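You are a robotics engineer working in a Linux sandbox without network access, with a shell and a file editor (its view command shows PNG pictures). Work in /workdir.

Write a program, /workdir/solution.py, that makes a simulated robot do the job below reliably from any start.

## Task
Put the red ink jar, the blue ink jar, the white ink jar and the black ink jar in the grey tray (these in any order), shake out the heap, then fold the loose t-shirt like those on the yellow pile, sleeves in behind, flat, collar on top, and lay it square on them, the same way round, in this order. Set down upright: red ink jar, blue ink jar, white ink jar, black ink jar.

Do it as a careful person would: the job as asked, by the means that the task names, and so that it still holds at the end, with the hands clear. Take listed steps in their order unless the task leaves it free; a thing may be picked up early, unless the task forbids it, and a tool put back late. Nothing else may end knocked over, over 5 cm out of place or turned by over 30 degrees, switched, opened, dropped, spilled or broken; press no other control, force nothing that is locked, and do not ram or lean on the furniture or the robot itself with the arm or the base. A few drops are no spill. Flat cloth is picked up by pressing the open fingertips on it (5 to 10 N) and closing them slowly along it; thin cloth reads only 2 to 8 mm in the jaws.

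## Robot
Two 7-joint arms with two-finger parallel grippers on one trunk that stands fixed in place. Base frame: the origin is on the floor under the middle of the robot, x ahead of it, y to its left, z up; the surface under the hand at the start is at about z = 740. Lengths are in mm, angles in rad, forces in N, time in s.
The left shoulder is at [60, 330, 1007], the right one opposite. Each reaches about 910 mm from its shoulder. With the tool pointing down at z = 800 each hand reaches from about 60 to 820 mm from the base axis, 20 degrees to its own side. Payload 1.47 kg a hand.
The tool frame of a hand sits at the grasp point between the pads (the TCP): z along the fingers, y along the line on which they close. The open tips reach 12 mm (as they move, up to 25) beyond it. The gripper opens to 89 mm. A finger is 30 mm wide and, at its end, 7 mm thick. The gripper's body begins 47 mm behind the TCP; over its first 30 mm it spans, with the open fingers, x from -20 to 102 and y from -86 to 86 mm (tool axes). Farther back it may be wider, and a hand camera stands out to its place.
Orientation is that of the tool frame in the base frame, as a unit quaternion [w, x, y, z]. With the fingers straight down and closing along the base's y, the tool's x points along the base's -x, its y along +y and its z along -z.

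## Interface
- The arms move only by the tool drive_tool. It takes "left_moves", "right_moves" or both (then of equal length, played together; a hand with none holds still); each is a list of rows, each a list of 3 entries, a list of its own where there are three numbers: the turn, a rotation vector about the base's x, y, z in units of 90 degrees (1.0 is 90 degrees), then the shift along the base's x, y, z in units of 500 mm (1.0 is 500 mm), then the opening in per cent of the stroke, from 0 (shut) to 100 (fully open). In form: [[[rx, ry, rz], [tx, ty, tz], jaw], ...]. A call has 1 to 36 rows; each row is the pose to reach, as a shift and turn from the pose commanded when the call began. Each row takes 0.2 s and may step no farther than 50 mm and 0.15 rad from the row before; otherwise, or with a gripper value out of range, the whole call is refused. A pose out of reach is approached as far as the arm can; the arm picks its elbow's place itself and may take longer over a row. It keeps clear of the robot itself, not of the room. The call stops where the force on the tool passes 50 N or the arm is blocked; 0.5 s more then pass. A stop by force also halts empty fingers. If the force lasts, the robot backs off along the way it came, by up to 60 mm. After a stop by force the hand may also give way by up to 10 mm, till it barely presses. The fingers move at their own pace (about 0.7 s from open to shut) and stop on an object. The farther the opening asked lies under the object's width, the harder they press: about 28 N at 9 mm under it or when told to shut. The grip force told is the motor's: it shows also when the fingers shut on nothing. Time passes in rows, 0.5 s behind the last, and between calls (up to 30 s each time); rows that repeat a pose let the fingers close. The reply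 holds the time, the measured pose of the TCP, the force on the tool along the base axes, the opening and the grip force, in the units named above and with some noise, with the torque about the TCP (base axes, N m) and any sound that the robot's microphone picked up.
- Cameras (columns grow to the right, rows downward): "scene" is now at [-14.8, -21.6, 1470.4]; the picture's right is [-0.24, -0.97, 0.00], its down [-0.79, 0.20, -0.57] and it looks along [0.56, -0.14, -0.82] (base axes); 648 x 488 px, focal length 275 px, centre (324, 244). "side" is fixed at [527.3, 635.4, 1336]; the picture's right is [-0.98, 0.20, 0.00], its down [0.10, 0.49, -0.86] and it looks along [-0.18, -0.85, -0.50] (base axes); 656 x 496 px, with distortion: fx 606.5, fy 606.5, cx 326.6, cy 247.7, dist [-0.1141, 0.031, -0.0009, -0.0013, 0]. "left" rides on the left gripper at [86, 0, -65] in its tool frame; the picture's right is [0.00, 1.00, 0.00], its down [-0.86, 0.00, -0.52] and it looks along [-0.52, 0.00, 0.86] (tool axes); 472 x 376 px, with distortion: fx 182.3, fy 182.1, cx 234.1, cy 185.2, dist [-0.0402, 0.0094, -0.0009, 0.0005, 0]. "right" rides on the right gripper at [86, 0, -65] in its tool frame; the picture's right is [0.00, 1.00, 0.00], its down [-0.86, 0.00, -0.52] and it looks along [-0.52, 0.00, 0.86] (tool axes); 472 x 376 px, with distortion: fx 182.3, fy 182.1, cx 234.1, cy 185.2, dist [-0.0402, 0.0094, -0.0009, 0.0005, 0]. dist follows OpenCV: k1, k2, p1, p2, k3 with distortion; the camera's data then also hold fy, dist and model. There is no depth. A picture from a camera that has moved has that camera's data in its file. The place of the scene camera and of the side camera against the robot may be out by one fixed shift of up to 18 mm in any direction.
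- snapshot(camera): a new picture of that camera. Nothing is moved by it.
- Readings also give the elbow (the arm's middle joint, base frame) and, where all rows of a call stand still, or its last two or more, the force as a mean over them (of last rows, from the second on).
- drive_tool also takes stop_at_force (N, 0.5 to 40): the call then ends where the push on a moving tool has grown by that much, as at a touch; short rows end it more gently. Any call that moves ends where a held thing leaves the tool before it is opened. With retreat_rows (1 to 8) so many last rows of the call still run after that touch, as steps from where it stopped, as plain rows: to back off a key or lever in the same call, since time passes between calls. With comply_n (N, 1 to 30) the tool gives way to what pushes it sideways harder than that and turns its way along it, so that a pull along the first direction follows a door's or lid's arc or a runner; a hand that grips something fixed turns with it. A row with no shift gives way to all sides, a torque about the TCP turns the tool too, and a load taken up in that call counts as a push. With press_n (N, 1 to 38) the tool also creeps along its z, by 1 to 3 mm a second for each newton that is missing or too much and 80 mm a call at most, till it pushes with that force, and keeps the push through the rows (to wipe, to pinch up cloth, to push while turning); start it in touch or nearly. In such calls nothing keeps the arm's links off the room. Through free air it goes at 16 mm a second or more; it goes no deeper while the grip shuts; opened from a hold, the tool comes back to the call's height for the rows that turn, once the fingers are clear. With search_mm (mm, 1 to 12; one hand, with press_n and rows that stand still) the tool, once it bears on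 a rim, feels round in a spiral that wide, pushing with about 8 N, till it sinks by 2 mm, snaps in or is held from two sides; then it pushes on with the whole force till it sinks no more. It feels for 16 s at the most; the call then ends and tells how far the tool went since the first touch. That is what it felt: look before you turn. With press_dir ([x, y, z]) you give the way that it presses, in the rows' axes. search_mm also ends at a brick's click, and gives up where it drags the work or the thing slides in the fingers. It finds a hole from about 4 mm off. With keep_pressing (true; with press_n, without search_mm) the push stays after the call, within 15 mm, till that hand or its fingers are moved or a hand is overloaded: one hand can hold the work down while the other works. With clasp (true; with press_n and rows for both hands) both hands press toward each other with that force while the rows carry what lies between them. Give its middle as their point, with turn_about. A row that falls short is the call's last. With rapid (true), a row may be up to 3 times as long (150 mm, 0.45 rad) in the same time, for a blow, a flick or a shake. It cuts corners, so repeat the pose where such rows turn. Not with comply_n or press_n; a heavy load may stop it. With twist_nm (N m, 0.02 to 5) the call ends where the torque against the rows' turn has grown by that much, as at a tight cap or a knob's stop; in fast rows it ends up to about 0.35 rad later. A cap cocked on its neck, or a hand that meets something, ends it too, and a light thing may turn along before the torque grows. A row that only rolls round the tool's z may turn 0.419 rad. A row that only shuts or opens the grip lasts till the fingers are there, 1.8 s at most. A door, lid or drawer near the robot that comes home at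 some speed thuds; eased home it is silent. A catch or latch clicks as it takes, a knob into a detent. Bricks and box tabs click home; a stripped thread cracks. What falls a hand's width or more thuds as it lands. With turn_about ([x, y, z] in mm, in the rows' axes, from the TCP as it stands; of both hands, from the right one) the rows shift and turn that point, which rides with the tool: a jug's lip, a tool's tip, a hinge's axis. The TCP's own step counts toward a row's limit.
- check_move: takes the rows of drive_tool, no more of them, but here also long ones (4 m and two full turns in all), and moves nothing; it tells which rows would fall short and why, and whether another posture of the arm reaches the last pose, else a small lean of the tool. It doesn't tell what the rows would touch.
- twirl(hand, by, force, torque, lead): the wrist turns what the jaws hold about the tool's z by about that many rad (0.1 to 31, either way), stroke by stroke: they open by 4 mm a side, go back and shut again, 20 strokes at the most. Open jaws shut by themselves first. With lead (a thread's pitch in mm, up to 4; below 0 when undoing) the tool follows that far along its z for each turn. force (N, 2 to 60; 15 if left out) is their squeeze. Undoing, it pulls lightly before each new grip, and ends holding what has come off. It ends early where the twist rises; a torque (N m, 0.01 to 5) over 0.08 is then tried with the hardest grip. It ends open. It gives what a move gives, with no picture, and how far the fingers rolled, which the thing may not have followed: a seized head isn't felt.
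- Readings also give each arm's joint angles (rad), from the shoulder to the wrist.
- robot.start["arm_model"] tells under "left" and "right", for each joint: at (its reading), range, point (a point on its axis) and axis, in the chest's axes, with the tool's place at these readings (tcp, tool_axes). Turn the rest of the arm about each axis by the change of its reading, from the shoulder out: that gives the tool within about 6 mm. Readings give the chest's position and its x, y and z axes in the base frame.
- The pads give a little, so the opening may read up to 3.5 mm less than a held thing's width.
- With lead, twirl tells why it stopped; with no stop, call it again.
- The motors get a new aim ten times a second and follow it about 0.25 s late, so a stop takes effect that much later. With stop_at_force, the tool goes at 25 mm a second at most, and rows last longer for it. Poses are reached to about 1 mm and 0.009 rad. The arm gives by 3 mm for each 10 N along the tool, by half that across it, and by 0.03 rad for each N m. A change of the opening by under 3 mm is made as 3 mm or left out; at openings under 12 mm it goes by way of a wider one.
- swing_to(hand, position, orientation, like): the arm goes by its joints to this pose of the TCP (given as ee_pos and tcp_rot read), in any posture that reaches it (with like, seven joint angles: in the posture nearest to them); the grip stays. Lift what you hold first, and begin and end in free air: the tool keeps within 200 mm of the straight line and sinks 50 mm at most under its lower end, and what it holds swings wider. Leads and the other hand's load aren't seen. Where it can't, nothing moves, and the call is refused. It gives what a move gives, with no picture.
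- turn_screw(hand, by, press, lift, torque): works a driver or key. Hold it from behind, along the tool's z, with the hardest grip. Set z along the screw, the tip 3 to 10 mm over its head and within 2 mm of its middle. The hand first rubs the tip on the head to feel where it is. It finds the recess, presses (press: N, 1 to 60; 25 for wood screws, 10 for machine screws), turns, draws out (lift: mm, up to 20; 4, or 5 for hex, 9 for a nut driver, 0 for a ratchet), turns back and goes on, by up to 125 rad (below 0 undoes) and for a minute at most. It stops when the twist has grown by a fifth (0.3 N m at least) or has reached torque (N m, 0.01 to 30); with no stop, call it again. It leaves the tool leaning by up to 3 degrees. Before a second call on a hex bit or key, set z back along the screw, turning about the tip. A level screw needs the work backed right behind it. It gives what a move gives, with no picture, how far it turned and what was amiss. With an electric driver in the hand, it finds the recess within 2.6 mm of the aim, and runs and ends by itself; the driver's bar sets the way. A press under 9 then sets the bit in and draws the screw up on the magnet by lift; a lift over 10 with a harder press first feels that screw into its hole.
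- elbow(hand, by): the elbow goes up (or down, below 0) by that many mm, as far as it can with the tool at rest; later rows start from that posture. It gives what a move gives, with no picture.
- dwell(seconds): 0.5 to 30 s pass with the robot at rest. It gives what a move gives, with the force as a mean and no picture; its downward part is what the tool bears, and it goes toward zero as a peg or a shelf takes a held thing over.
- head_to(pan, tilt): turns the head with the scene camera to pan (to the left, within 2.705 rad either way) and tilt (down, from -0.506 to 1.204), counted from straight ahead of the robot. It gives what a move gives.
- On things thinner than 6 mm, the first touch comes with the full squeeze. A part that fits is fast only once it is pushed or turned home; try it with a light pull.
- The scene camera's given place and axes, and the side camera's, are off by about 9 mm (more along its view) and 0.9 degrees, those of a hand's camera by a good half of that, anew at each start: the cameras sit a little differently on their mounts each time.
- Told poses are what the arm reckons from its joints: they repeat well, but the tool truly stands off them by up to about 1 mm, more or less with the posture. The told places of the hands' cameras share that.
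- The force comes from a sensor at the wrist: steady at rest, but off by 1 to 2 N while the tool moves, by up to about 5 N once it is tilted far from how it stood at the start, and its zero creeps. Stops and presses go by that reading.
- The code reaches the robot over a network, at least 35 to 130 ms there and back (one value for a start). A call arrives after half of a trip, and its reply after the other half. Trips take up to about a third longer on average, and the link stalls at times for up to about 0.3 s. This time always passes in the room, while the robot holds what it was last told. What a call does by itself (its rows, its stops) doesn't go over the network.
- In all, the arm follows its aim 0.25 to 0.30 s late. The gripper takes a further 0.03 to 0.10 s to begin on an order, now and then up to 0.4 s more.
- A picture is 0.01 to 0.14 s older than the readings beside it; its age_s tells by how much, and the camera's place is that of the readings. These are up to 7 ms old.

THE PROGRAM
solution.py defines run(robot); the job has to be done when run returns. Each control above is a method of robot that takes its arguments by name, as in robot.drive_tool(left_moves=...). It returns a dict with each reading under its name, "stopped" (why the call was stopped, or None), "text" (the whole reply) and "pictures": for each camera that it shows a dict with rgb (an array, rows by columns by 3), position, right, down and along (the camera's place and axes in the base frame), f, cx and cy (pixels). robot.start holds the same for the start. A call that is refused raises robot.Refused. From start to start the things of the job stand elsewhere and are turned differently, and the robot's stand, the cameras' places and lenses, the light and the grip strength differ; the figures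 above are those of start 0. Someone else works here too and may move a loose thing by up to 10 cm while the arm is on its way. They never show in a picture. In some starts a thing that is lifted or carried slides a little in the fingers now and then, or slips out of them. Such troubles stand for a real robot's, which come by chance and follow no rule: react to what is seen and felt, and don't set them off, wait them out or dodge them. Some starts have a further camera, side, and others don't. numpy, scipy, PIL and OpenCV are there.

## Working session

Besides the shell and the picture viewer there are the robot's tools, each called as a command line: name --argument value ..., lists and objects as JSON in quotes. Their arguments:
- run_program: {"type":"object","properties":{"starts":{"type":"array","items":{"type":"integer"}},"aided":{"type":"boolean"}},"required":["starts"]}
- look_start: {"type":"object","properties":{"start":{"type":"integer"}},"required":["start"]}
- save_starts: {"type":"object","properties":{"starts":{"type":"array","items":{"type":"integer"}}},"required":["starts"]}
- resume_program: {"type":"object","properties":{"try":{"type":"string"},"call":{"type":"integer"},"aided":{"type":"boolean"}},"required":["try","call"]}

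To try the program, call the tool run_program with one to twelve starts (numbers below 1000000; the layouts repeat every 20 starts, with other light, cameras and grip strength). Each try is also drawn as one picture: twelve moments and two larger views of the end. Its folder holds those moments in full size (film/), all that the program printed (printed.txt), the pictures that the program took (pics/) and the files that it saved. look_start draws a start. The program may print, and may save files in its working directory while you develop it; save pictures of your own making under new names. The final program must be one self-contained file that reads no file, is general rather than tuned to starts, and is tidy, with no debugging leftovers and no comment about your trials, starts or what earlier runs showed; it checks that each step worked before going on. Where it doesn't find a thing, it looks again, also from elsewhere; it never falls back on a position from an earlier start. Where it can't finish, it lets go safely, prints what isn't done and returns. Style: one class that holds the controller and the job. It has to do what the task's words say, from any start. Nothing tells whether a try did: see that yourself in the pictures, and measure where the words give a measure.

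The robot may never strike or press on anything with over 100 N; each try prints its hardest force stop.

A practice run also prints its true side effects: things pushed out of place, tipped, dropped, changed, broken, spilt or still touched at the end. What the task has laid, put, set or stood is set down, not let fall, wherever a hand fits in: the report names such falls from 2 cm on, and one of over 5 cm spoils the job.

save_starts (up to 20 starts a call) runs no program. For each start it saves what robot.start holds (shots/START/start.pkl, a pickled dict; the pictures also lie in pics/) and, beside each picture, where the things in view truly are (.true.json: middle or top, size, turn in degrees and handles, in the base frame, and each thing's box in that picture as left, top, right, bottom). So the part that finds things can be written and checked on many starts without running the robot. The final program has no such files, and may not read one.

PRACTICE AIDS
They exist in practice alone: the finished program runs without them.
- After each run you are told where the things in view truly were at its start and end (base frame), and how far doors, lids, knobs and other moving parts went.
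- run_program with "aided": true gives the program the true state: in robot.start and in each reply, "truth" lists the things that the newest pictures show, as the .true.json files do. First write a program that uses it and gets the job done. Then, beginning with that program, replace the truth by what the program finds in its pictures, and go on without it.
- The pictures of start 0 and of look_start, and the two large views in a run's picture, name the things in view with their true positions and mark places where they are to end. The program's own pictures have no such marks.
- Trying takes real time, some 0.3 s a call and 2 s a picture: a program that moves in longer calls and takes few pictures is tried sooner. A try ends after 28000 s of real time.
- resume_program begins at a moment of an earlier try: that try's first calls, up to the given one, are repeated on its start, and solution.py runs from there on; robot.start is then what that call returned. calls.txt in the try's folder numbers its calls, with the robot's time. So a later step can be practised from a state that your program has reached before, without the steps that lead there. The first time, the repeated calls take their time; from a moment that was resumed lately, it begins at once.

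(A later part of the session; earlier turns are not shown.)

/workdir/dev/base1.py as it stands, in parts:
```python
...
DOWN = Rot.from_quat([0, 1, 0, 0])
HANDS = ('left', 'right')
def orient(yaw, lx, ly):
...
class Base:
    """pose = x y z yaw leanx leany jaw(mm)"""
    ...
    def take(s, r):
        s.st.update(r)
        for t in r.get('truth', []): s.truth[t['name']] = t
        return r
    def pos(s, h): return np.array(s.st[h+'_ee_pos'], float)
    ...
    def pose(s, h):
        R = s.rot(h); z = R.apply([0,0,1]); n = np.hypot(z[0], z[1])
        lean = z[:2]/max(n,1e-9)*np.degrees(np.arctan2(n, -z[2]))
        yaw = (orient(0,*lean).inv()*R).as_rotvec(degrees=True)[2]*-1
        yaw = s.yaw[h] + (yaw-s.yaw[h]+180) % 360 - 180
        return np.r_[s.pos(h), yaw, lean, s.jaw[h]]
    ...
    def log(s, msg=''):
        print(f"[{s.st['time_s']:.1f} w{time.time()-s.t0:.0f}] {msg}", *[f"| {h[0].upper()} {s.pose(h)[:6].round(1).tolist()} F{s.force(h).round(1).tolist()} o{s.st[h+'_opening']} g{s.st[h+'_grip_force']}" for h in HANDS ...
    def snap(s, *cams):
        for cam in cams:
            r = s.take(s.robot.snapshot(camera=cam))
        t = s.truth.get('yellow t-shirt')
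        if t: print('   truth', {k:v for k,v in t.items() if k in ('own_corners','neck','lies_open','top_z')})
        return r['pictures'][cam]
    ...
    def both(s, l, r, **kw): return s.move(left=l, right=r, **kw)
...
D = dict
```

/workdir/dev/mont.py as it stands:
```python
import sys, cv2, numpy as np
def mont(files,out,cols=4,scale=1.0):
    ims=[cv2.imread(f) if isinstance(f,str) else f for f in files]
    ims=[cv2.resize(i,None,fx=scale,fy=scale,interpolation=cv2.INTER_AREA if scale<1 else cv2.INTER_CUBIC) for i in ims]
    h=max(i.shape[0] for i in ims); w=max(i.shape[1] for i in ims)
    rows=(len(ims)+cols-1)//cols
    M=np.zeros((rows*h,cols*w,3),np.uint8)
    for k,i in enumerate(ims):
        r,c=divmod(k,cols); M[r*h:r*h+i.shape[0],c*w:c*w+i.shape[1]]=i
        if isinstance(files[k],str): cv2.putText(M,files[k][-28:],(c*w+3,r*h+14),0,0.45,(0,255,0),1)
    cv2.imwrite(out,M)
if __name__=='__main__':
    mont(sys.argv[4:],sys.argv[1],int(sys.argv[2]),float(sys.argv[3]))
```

```bash
cd /workdir; for d in runs/00[4-9]*; do echo $d; ls -l --time-style=full-iso $d | grep -E "solution|film.png|printed"; cut -c1-260 $d/printed.txt; done
```

```text
runs/004_start0
-rw-r--r-- 1 agent agent 1013936 1970-01-01 00:00:00.000000000 +0000 film.png
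-rw-r--r-- 1 agent agent    2751 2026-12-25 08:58:08.583447680 +0000 printed.txt
-rw-r--r-- 1 agent agent    6846 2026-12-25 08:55:01.470798221 +0000 solution.py
[0.0 w0] start | L [462.6, 9.9, 1107.8, 0.0, 0.0, 0.0] F[0.0, 0.0, 0.0] o88.9 g0.1 | R [408.1, -344.6, 1042.0, 0.0, 0.0, 0.0] F[0.0, 0.0, 0.0] o88.9 g0.2 
[4.2 w5] look | L [480.6, 199.6, 950.0, 89.9, 0.2, 0.1] F[0.3, 0.0, -0.2] o88.9 g0.0 | R [579.9, -29.5, 949.5, 149.9, 0.0, 0.0] F[0.1, -0.2, -0.1] o88.9 g0.1 
   truth {'top_z': 851.0, 'own_corners': [[460.0, 89.0, 741.0], [532.0, 97.0, 741.0], [588.0, -5.0, 741.0], [484.0, 170.0, 741.0]], 'lies_open': 0.21, 'neck': [623.0, 71.0, 745.0]}
[6.2 w13] above | L [480.3, 199.0, 950.4, 89.9, 0.2, 0.1] F[-0.2, 0.1, -0.2] o88.9 g0.2 | R [597.5, 1.6, 774.7, 150.0, -0.1, -0.1] F[0.0, -0.1, 0.3] o44.3 g0.0 
[7.7 w25] touch | L [480.3, 199.0, 950.4, 89.9, 0.2, 0.1] F[0.0, 0.2, -0.2] o88.9 g0.1 | R [598.7, 2.0, 766.0, 149.9, -0.1, 0.0] F[0.0, -0.3, 1.7] o44.6 g0.3 stopped in row 1 (right hand): the force on the tool changed by as much as was asked; the commanded po
[11.1 w58] shut | L [480.2, 199.0, 950.4, 89.9, 0.2, 0.1] F[-0.1, 0.1, 0.0] o88.9 g0.1 | R [599.1, 3.1, 766.9, 150.1, 0.2, 0.3] F[-0.5, -0.2, 7.5] o4.7 g28.5 
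[14.9 w96] above | L [479.7, 179.1, 774.8, 99.8, -0.1, 0.1] F[0.1, -0.2, -0.2] o44.6 g0.1 | R [578.7, -81.6, 845.1, 150.1, -0.1, 0.0] F[-0.1, 0.0, -0.4] o4.7 g28.2 
[16.3 w106] touch | L [481.1, 178.8, 765.7, 99.8, -0.0, 0.2] F[-0.2, 0.3, 1.1] o44.6 g0.2 | R [578.7, -81.6, 845.1, 150.1, -0.1, 0.0] F[0.0, 0.0, -0.3] o4.7 g28.0 stopped in row 1 (left hand): the force on the tool changed by as much as was asked; the commande
[19.5 w132] shut | L [482.5, 179.0, 766.5, 100.1, 0.4, -0.2] F[0.5, 0.2, 6.5] o3.6 g23.2 | R [578.6, -81.6, 845.1, 150.1, -0.1, 0.0] F[0.0, -0.1, -0.4] o4.7 g27.9 
[22.2 w160] up | L [497.4, 255.5, 1103.7, 100.1, 21.3, -0.1] F[-1.1, 0.4, 1.0] o3.6 g22.8 | R [498.4, -113.6, 1104.6, 150.7, 20.9, 0.1] F[-0.5, 1.6, 1.3] o4.7 g28.3 stopped in row 11 (right hand): the arm was blocked (forearm on something outside); the command
   truth {'top_z': 1102.0, 'own_corners': [[493.0, 194.0, 773.0], [483.0, -94.0, 811.0], [503.0, -113.0, 1084.0], [504.0, 246.0, 1084.0]], 'lies_open': 0.21, 'neck': [540.0, 44.0, 951.0]}
[24.5 w183] stretch | L [496.9, 266.9, 1098.6, 100.1, 20.4, 0.0] F[0.0, 0.3, -0.8] o3.6 g22.9 | R [494.4, -114.8, 1102.5, 152.0, 21.1, -1.0] F[0.5, 0.6, 0.7] o4.7 g27.5 stopped in row 1 (right hand): the arm was blocked (forearm on something outside); the comm
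   truth {'top_z': 1101.0, 'own_corners': [[496.0, 197.0, 776.0], [479.0, -96.0, 815.0], [498.0, -114.0, 1083.0], [504.0, 257.0, 1085.0]], 'lies_open': 0.21, 'neck': [539.0, 51.0, 958.0]}
runs/004_start1
-rw-r--r-- 1 agent agent 862922 1970-01-01 00:00:00.000000000 +0000 film.png
-rw-r--r-- 1 agent agent   1015 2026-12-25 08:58:33.299448723 +0000 printed.txt
-rw-r--r-- 1 agent agent   6846 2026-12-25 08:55:02.738913039 +0000 solution.py
[0.0 w0] start | L [462.5, 15.9, 1077.4, 0.0, 0.1, -0.1] F[0.0, 0.0, 0.0] o88.7 g0.1 | R [468.1, -407.1, 1081.2, 0.0, 0.0, 0.0] F[0.0, 0.0, 0.0] o88.7 g0.2 
[25.1 w158] shut | L [569.7, 109.9, 834.8, 90.0, 0.1, -0.1] F[0.0, -0.1, 0.3] o4.7 g6.8 | R [468.1, -407.2, 1081.2, 0.0, 0.0, 0.0] F[-0.1, 0.0, 0.1] o88.7 g0.1 
[28.5 w189] up | L [550.8, 50.0, 1400.4, 89.9, 59.7, 0.1] F[0.6, -0.3, 0.0] o4.7 g6.6 | R [468.1, -407.2, 1081.1, 0.0, 0.0, 0.0] F[0.0, -0.2, 0.0] o88.7 g0.0 
   truth {'top_z': 1400.0, 'own_corners': [[570.0, -12.0, 1183.0], [611.0, 13.0, 1240.0], [621.0, 86.0, 1156.0], [586.0, 11.0, 1092.0]], 'lies_open': 0.13, 'neck': [588.0, 148.0, 1162.0]}
[30.3 w204] shaken | L [553.1, 49.5, 1397.2, 89.8, 59.8, -0.0] F[1.8, -1.2, -2.5] o4.7 g6.6 | R [469.2, -406.7, 1080.8, 0.1, 0.0, 0.0] F[0.4, 0.5, 0.4] o88.7 g0.1 
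   truth {'top_z': 1400.0, 'own_corners': [[551.0, 1.0, 1175.0], [596.0, 1.0, 1237.0], [619.0, 101.0, 1155.0], [634.0, 36.0, 1088.0]], 'lies_open': 0.13, 'neck': [550.0, 135.0, 1156.0]}
runs/004_start4
-rw-r--r-- 1 agent agent 821629 1970-01-01 00:00:00.000000000 +0000 film.png
-rw-r--r-- 1 agent agent   1644 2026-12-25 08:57:14.131445383 +0000 printed.txt
-rw-r--r-- 1 agent agent   6846 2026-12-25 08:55:00.865910599 +0000 solution.py
[0.0 w0] start | L [490.1, 8.2, 1047.2, 0.0, 0.1, 0.2] F[0.0, 0.0, 0.0] o88.8 g0.2 | R [353.2, -298.9, 1102.7, 0.1, -0.0, 0.1] F[0.0, 0.0, 0.0] o88.8 g0.1 
[2.6 w3] look | L [479.9, 199.6, 950.1, 90.2, -0.2, 0.3] F[-0.4, 0.0, 0.2] o88.8 g0.0 | R [399.9, -330.6, 999.5, 0.1, -0.2, 0.2] F[0.2, -0.3, -0.6] o88.8 g0.0 
[4.5 w8] above | L [479.6, 164.5, 774.3, 59.7, -0.1, -0.1] F[0.2, 0.0, 0.3] o44.9 g0.0 | R [399.9, -330.3, 999.9, 0.1, 0.0, 0.0] F[0.3, -0.1, 0.0] o88.8 g0.0 
[5.8 w17] touch | L [480.1, 165.3, 766.3, 59.9, 0.1, -0.2] F[-0.2, 0.5, 1.6] o44.9 g0.3 | R [399.8, -330.3, 1000.0, 0.1, -0.0, 0.1] F[0.0, 0.1, 0.0] o88.8 g0.1 stopped in row 1 (left hand): the force on the tool changed by as much as was asked; the commanded p
[13.2 w85] shut | L [482.2, 164.5, 767.2, 59.9, 0.5, -0.5] F[0.6, -1.1, 7.1] o6.3 g5.2 | R [399.8, -330.4, 999.9, 0.1, -0.0, 0.1] F[0.1, 0.0, 0.0] o88.8 g0.1 
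[16.8 w115] up | L [548.0, 50.7, 1396.4, 60.0, 59.5, 0.4] F[-0.2, 0.2, -1.0] o5.6 g3.4 | R [400.0, -330.3, 999.9, 0.1, 0.0, 0.0] F[0.2, 0.1, -0.2] o88.8 g0.1 
   truth {'top_z': 1401.0, 'own_corners': [[623.0, 30.0, 937.0], [581.0, 64.0, 1087.0], [565.0, 54.0, 1387.0], [519.0, 31.0, 943.0]], 'lies_open': 0.09, 'neck': [627.0, 45.0, 1161.0]}
[18.3 w129] shaken | L [550.9, 52.3, 1393.7, 60.0, 59.3, 0.6] F[2.2, 0.6, -2.4] o5.6 g3.5 | R [400.8, -330.3, 999.7, 0.1, 0.0, 0.0] F[0.4, -0.1, -0.6] o88.8 g0.1 
   truth {'top_z': 1402.0, 'own_corners': [[492.0, 8.0, 922.0], [560.0, -16.0, 1079.0], [565.0, 56.0, 1389.0], [561.0, 50.0, 941.0]], 'lies_open': 0.11, 'neck': [641.0, 0.0, 1167.0]}
runs/004_start6
-rw-r--r-- 1 agent agent 1135230 1970-01-01 00:00:00.000000000 +0000 film.png
-rw-r--r-- 1 agent agent    5121 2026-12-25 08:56:25.437664439 +0000 printed.txt
-rw-r--r-- 1 agent agent    6846 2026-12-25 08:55:01.360283352 +0000 solution.py
[0.0 w0] start | L [461.6, 27.8, 1101.9, 0.0, 0.0, 0.1] F[0.0, 0.0, 0.0] o88.8 g0.0 | R [445.9, -400.4, 1093.6, 0.0, -0.1, 0.0] F[0.0, 0.0, 0.0] o88.8 g0.1 
   truth {'top_z': 851.0, 'own_corners': [[612.0, 79.0, 741.0], [540.0, 71.0, 741.0], [484.0, 173.0, 741.0], [588.0, -2.0, 741.0]], 'lies_open': 0.2, 'neck': [449.0, 97.0, 745.0]}
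   truth {'top_z': 851.0, 'own_corners': [[612.0, 79.0, 741.0], [540.0, 71.0, 741.0], [484.0, 173.0, 741.0], [588.0, -2.0, 741.0]], 'lies_open': 0.2, 'neck': [449.0, 97.0, 745.0]}
[3.9 w6] turn | L [461.7, 27.7, 1101.8, 0.0, 0.0, 0.1] F[0.1, -0.2, -0.2] o88.8 g0.0 | R [450.2, -249.3, 950.7, 90.3, -0.8, -0.0] F[0.2, -0.1, 0.1] o88.8 g0.0 
   truth {'top_z': 851.0, 'own_corners': [[612.0, 79.0, 741.0], [540.0, 71.0, 741.0], [484.0, 173.0, 741.0], [588.0, -2.0, 741.0]], 'lies_open': 0.2, 'neck': [449.0, 97.0, 745.0]}
[5.4 w10] turn | L [461.6, 27.7, 1101.8, 0.0, 0.0, 0.1] F[0.1, -0.2, -0.1] o88.8 g0.0 | R [449.8, -250.6, 948.8, 179.9, -0.8, 0.2] F[-0.1, -0.1, 0.1] o88.8 g0.2 
   truth {'top_z': 851.0, 'own_corners': [[612.0, 79.0, 741.0], [540.0, 71.0, 741.0], [484.0, 173.0, 741.0], [588.0, -2.0, 741.0]], 'lies_open': 0.2, 'neck': [449.0, 97.0, 745.0]}
[7.3 w13] turn | L [461.6, 27.8, 1101.8, 0.0, 0.0, 0.1] F[0.1, 0.0, 0.2] o88.8 g0.2 | R [450.2, -249.5, 950.5, 270.2, -0.8, 0.2] F[0.4, 0.1, 0.6] o88.8 g0.1 
[14.0 w21] touch 89 | L [461.6, 27.8, 1101.9, 0.0, 0.0, 0.1] F[0.0, -0.1, 0.2] o88.8 g0.1 | R [700.2, -150.8, 752.7, 179.8, -0.8, 0.1] F[0.0, -0.2, 0.7] o88.8 g0.4 
   truth {'top_z': 851.0, 'own_corners': [[612.0, 79.0, 741.0], [540.0, 71.0, 741.0], [484.0, 173.0, 741.0], [588.0, -2.0, 741.0]], 'lies_open': 0.2, 'neck': [449.0, 97.0, 745.0]}
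[19.4 w29] touch 75 | L [461.5, 27.8, 1101.9, 0.0, 0.0, 0.1] F[0.0, -0.1, 0.1] o88.8 g0.1 | R [699.6, -150.2, 757.6, 179.8, -0.8, 0.1] F[-0.4, 0.0, 0.7] o75.2 g0.0 
   truth {'top_z': 851.0, 'own_corners': [[612.0, 79.0, 741.0], [540.0, 71.0, 741.0], [484.0, 173.0, 741.0], [588.0, -2.0, 741.0]], 'lies_open': 0.2, 'neck': [449.0, 97.0, 745.0]}
[24.7 w36] touch 60 | L [461.6, 27.8, 1101.9, 0.0, 0.0, 0.1] F[0.0, 0.2, 0.1] o88.8 g0.0 | R [700.2, -149.9, 761.4, 179.7, -0.7, 0.1] F[-0.3, -0.2, 0.7] o60.0 g0.2 
   truth {'top_z': 851.0, 'own_corners': [[612.0, 79.0, 741.0], [540.0, 71.0, 741.0], [484.0, 173.0, 741.0], [588.0, -2.0, 741.0]], 'lies_open': 0.2, 'neck': [449.0, 97.0, 745.0]}
[29.6 w43] touch 45 | L [461.6, 27.8, 1101.8, 0.0, 0.0, 0.1] F[0.2, 0.1, 0.2] o88.8 g0.0 | R [701.7, -149.5, 764.1, 179.8, -0.8, 0.1] F[-0.1, 0.1, 0.3] o44.8 g0.9 
   truth {'top_z': 851.0, 'own_corners': [[612.0, 79.0, 741.0], [540.0, 71.0, 741.0], [484.0, 173.0, 741.0], [588.0, -2.0, 741.0]], 'lies_open': 0.2, 'neck': [449.0, 97.0, 745.0]}
[34.6 w50] touch 30 | L [461.6, 27.8, 1101.8, 0.0, 0.0, 0.1] F[-0.1, 0.1, 0.2] o88.8 g0.1 | R [700.1, -150.6, 765.4, 179.8, -0.8, 0.1] F[0.2, -0.2, 0.5] o30.1 g0.0 
   truth {'top_z': 851.0, 'own_corners': [[612.0, 79.0, 741.0], [540.0, 71.0, 741.0], [484.0, 173.0, 741.0], [588.0, -2.0, 741.0]], 'lies_open': 0.2, 'neck': [449.0, 97.0, 745.0]}
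[39.5 w58] touch 15 | L [461.6, 27.8, 1101.8, 0.0, 0.0, 0.1] F[0.1, 0.2, 0.1] o88.8 g0.0 | R [701.1, -150.0, 765.7, 179.8, -0.8, 0.1] F[0.3, 0.1, 0.5] o14.7 g0.1 
   truth {'top_z': 851.0, 'own_corners': [[612.0, 79.0, 741.0], [540.0, 71.0, 741.0], [484.0, 173.0, 741.0], [588.0, -2.0, 741.0]], 'lies_open': 0.2, 'neck': [449.0, 97.0, 745.0]}
[44.9 w67] touch 0 | L [461.6, 27.8, 1101.8, 0.0, 0.0, 0.1] F[-0.1, 0.2, 0.0] o88.8 g0.0 | R [700.2, -149.9, 764.7, 179.8, -0.8, 0.1] F[0.3, 0.0, 0.4] o0.0 g18.7 
   truth {'top_z': 851.0, 'own_corners': [[612.0, 79.0, 741.0], [540.0, 71.0, 741.0], [484.0, 173.0, 741.0], [588.0, -2.0, 741.0]], 'lies_open': 0.2, 'neck': [449.0, 97.0, 745.0]}
[49.2 w73] touch | L [461.6, 27.8, 1101.9, 0.0, 0.0, 0.1] F[0.1, 0.2, 0.0] o88.8 g0.1 | R [700.6, -149.9, 763.9, 179.7, -0.8, 0.1] F[-0.2, 0.3, 0.8] o45.1 g0.8 stopped in row 1 (right hand): the force on the tool changed by as much as was asked; the commanded 
[56.8 w83] shut | L [461.4, 27.8, 1101.9, 0.0, 0.0, 0.1] F[-0.2, 0.0, 0.2] o88.8 g0.0 | R [700.7, -149.7, 764.6, 179.5, -0.7, 0.0] F[0.1, 0.0, 6.0] o0.0 g8.5 
time_s: 56.8
left_ee_pos: [461.4, 27.8, 1101.9]
left_tcp_rot: [0.0, 0.0, 1.0, 0.001]
left_ft_force: [-0.2, 0.0, 0.2]
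left_mean force: [0.03, 0.08, 0.04]
left_ft_torque: [0.0, -0.03, 0.01]
left_opening: 88.8
left_grip_force: 0.0
left_joint angles: [0.445, 0.096, 0.215, 1.541, -0.021, 1.506, -2.482]
left_elbow: [127.1, 286.1, 1293.9]
right_ee_pos: [700.7, -149.7, 764.6]
right_tcp_rot: [0.0, 1.0, -0.004, -0.006]
right_ft_force: [0.1, 0.0, 6.0]
right_mean force: [-0.83, -0.37, 7.07]
right_ft_torque: [-0.03, -0.11, 0.01]
right_opening: 0.0
right_grip_force: 8.5
right_joint angles: [0.12, 0.941, 0.234, 1.239, -0.222, 0.997, 0.389]
right_elbow: [324.0, -286.0, 1138.1]
right joints allow a turn about the tool's z of: [2.967, -3.665]
chest position: [-0.2, 0.0, 1007.1]
chest axes: [[1.0, 0.0, 0.0001], [0.0, 1.0, 0.0], [-0.0001, 0.0, 1.0]]
head pan, tilt: [0.101, 0.798]
```

```bash
cd /workdir && ls runs/004_start{0,4,1}/pics/*.png | grep -v 000_ | tr '\n' ' '; python3 dev/mont.py dev/m1.png 3 1 $(ls runs/004_start0/pics/*{scene,side}.png | grep -v 000_ | sort| tail -2) runs/004_start0/film/11*.png $(ls runs/004_start4/pics/*{scene,side}.png | grep -v 000_ | sort | tail -2) runs/004_start1/film/03*.png $(ls runs/004_start1/pics/*{scene,side}.png | grep -v 000_ | sort| tail -2) runs/004_start1/film/05*.png; cat runs/004_start1/calls.txt
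```

```text
runs/004_start0/pics/003_left.png runs/004_start0/pics/004_right.png runs/004_start0/pics/016_scene.png runs/004_start0/pics/017_side.png runs/004_start0/pics/019_scene.png runs/004_start0/pics/020_side.png runs/004_start1/pics/005_scene.png runs/004_start1/pics/006_side.png runs/004_start1/pics/008_scene.png runs/004_start1/pics/009_side.png runs/004_start4/pics/009_scene.png runs/004_start4/pics/010_side.png runs/004_start4/pics/012_scene.png runs/004_start4/pics/013_side.png 1 1.2 s head_to
2 25.1 s drive_tool
3 28.5 s drive_tool
4 28.6 s snapshot
5 28.8 s snapshot
6 30.3 s drive_tool
7 30.4 s snapshot
8 30.6 s snapshot
```

View /workdir/dev/m1.png

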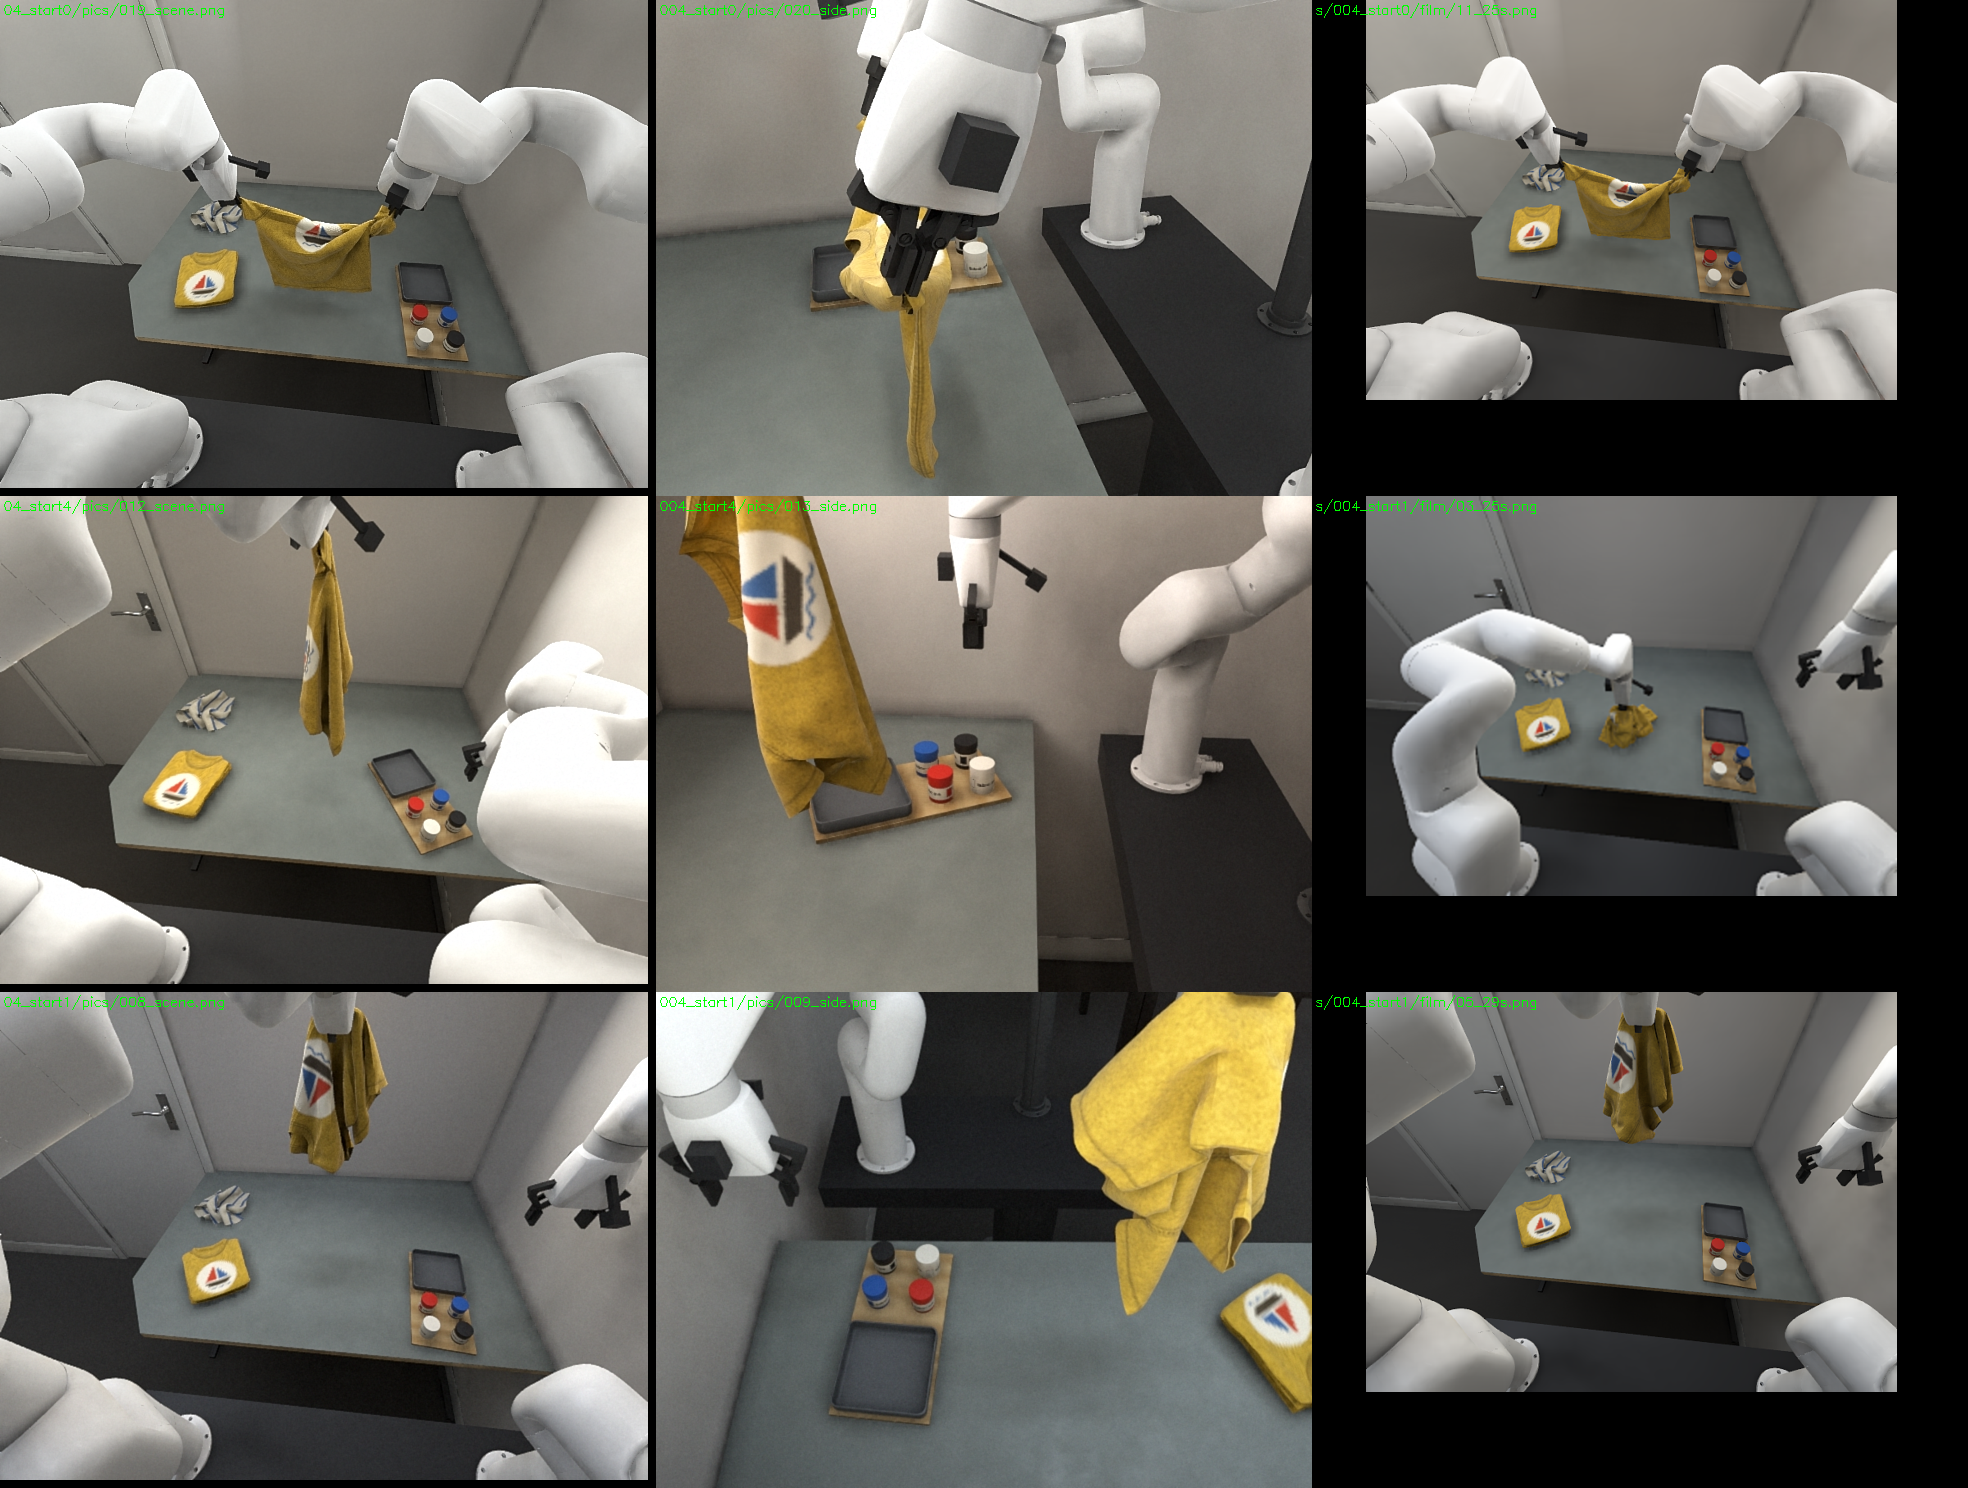

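```bash
cd /workdir && python3 - <<'E'
import re
s=open('dev/base1.py').read()
s=s.replace("""s.st.get('stopped') or '', flush=True)""","""s.st.get('stopped') or '', flush=True, file=LOG)""").replace("""('own_corners','neck','lies_open','top_z')})""","""('own_corners','neck','lies_open','top_z')}, file=LOG)""")
s=s.replace("HANDS = (","LOG = open('log.txt','w')\nHANDS = (")
s=s.replace("""    def snap(s""","""    def jlog(s, msg=''):
        print(f"[{s.st['time_s']:.1f}] {msg:10s}", *[f"| {s.pose(h)[:6].round().astype(int).tolist()} q{np.round(s.st[h+'_joint angles'],2).tolist()} e{np.round(s.st[h+'_elbow']).astype(int).tolist()}" for h in HANDS], s.st.get('stopped') or '', flush=True, file=LOG)
    def snap(s""")
open('dev/base1.py','w').write(s)
E
cat > dev/exp.py <<'E'
def run(robot):
    s = Base(robot)
    key = round(s.pos('right')[0])
    s.jlog('start')
    r = robot.check_move(right_moves=[[[0,0,1.0],[0.2,0.4,-0.3],100]]); print(r['text'], [k for k in r], file=LOG)
    r = robot.check_move(right_moves=[[[0,0,0],[0.9,0.4,-0.3],100]]); print(r['text'], file=LOG)
    yl, yr = (180,180) if key in (408,468) else (0,0) if key==353 else (90,90)
    s.both(D(p=[500,300,1000], yaw=yl), D(p=[500,-200,1000], yaw=yr), step=140, rapid=True); s.jlog('yaw')
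    if key != 408:
        for h in HANDS:
            s.take(robot.elbow(hand=h, by=100)); s.jlog('elbow '+h)
    for k in range(2):
        for l,r in [([450,250,900,0],[450,-100,900,0]), ([680,250,900,0],[680,-100,900,0]), ([600,250,1050,20],[600,-100,1050,20]), ([600,250,1250,45],[600,-100,1250,45]), ([700,250,1250,45],[700,-100,1250,45]), ([550,250,1100,25],[550,-100,1100,25]), ([380,250,900,0],[380,-100,900,0]),
                    ([500,450,900,0],[500,100,900,0]), ([560,450,900,0],[560,100,1300,50]), ([500,450,900,0],[500,200,900,0]), ([500,300,900,0],[450,-250,900,0])]:
            s.both(D(p=l[:3],lean=(l[3],0)), D(p=r[:3],lean=(r[3],0)), step=140 if k else 45, rapid=bool(k)); s.jlog('move')
E
cat dev/base1.py dev/exp.py > solution.py
```

```text
(no output)
```

run_program --starts '[0,4,1]'

```text
start 0: the program ran to its end; ended at 46 s after 25 calls; force stops 0; side effects: none; picture: runs/005_start0/film.png
truly, at the start (base frame, mm): red ink jar middle [425.0, -236.0, 774.0], turned -179.0 degrees; jar tray top [556.0, -273.0, 753.0], turned -89.0 degrees; blue ink jar middle [427.0, -316.0, 774.0], turned -139.0 degrees; white ink jar middle [353.0, -237.0, 774.0], turned -99.0 degrees; black ink jar middle [355.0, -317.0, 774.0], turned -59.0 degrees; yellow t-shirt middle [539.0, 93.0, 772.0], its own corners (two of the hem, then the upper outer ends) [[460.0, 89.0, 741.0], [532.0, 97.0, 741.0], [588.0, -5.0, 741.0], [484.0, 170.0, 741.0]], the middle of its top edge [623.0, 71.0, 745.0], 21% lying open; jar board middle [476.0, -275.0, 744.0], turned -89.0 degrees; grey tray middle [556.0, -273.0, 761.0], turned -89.0 degrees
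truly, at the end (base frame, mm): red ink jar middle [425.0, -236.0, 774.0], turned -179.0 degrees; jar tray top [556.0, -273.0, 753.0], turned -89.0 degrees; blue ink jar middle [427.0, -316.0, 774.0], turned -139.0 degrees; white ink jar middle [353.0, -237.0, 774.0], turned -99.0 degrees; black ink jar middle [355.0, -317.0, 774.0], turned -59.0 degrees; yellow t-shirt middle [539.0, 93.0, 772.0], its own corners (two of the hem, then the upper outer ends) [[460.0, 89.0, 741.0], [532.0, 97.0, 741.0], [588.0, -5.0, 741.0], [484.0, 170.0, 741.0]], the middle of its top edge [623.0, 71.0, 745.0], 21% lying open; jar board middle [476.0, -275.0, 744.0], turned -89.0 degrees; folded yellow t-shirt middle [509.0, 425.0, 771.0], turned -74.0 degrees; grey tray middle [556.0, -273.0, 761.0], turned -89.0 degrees; folded yellow t-shirt middle [518.0, 437.0, 750.0], turned -77.0 degrees; striped hand towel middle [823.0, 513.0, 757.0], its own corners [[772.0, 412.0, 743.0], [752.0, 555.0, 741.0], [864.0, 548.0, 791.0], [892.0, 473.0, 741.0]], 36% lying open

start 4: the program ran to its end; ended at 42 s after 27 calls; force stops 0; side effects: none; picture: runs/005_start4/film.png
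truly, at the start (base frame, mm): red ink jar middle [450.0, -224.0, 774.0], turned -156.0 degrees; jar tray top [585.0, -207.0, 753.0], turned -66.0 degrees; blue ink jar middle [483.0, -297.0, 774.0], turned -116.0 degrees; white ink jar middle [385.0, -254.0, 774.0], turned -76.0 degrees; black ink jar middle [418.0, -327.0, 774.0], turned -36.0 degrees; yellow t-shirt middle [533.0, 75.0, 772.0], its own corners (two of the hem, then the upper outer ends) [[612.0, 80.0, 741.0], [540.0, 71.0, 741.0], [484.0, 173.0, 741.0], [588.0, -2.0, 741.0]], the middle of its top edge [449.0, 97.0, 745.0], 20% lying open; grey tray middle [585.0, -207.0, 761.0], turned -66.0 degrees; jar board middle [512.0, -240.0, 744.0], turned -66.0 degrees
truly, at the end (base frame, mm): red ink jar middle [450.0, -224.0, 774.0], turned -156.0 degrees; jar tray top [585.0, -207.0, 753.0], turned -66.0 degrees; blue ink jar middle [483.0, -297.0, 774.0], turned -116.0 degrees; white ink jar middle [385.0, -254.0, 774.0], turned -76.0 degrees; black ink jar middle [418.0, -327.0, 774.0], turned -36.0 degrees; yellow t-shirt middle [533.0, 75.0, 772.0], its own corners (two of the hem, then the upper outer ends) [[612.0, 80.0, 741.0], [540.0, 71.0, 741.0], [484.0, 173.0, 741.0], [588.0, -2.0, 741.0]], the middle of its top edge [449.0, 97.0, 745.0], 20% lying open; jar board middle [512.0, -240.0, 744.0], turned -66.0 degrees; folded yellow t-shirt middle [494.0, 436.0, 771.0], turned -100.0 degrees; grey tray middle [585.0, -207.0, 761.0], turned -66.0 degrees; folded yellow t-shirt middle [504.0, 433.0, 750.0], turned -103.0 degrees; striped hand towel middle [823.0, 513.0, 757.0], its own corners [[772.0, 412.0, 743.0], [752.0, 555.0, 741.0], [864.0, 548.0, 791.0], [892.0, 473.0, 741.0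]], 36% lying open

start 1: the program ran to its end; ended at 50 s after 27 calls; force stops 0; side effects: none; picture: runs/005_start1/film.png
truly, at the start (base frame, mm): red ink jar middle [438.0, -223.0, 774.0], turned 175.0 degrees; jar tray top [564.0, -274.0, 753.0], turned -95.0 degrees; blue ink jar middle [431.0, -303.0, 774.0], turned -145.0 degrees; white ink jar middle [366.0, -217.0, 774.0], turned -105.0 degrees; black ink jar middle [359.0, -297.0, 774.0], turned -65.0 degrees; yellow t-shirt middle [539.0, 93.0, 772.0], its own corners (two of the hem, then the upper outer ends) [[460.0, 89.0, 741.0], [532.0, 97.0, 741.0], [588.0, -5.0, 741.0], [484.0, 170.0, 741.0]], the middle of its top edge [623.0, 71.0, 745.0], 21% lying open; jar board middle [484.0, -267.0, 744.0], turned -95.0 degrees; grey tray middle [564.0, -274.0, 761.0], turned -95.0 degrees
truly, at the end (base frame, mm): red ink jar middle [438.0, -223.0, 774.0], turned 175.0 degrees; jar tray top [564.0, -274.0, 753.0], turned -95.0 degrees; blue ink jar middle [431.0, -303.0, 774.0], turned -145.0 degrees; white ink jar middle [366.0, -217.0, 774.0], turned -105.0 degrees; black ink jar middle [359.0, -297.0, 774.0], turned -65.0 degrees; yellow t-shirt middle [539.0, 93.0, 772.0], its own corners (two of the hem, then the upper outer ends) [[460.0, 89.0, 741.0], [532.0, 97.0, 741.0], [588.0, -5.0, 741.0], [484.0, 170.0, 741.0]], the middle of its top edge [623.0, 71.0, 745.0], 21% lying open; jar board middle [484.0, -267.0, 744.0], turned -95.0 degrees; folded yellow t-shirt middle [518.0, 420.0, 771.0], turned -59.0 degrees; grey tray middle [564.0, -274.0, 761.0], turned -95.0 degrees; folded yellow t-shirt middle [523.0, 424.0, 750.0], turned -62.0 degrees;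 striped hand towel middle [823.0, 512.0, 757.0], its own corners [[772.0, 412.0, 743.0], [753.0, 554.0, 741.0], [864.0, 548.0, 791.0], [892.0, 472.0, 741.0]], 36% lying open
```

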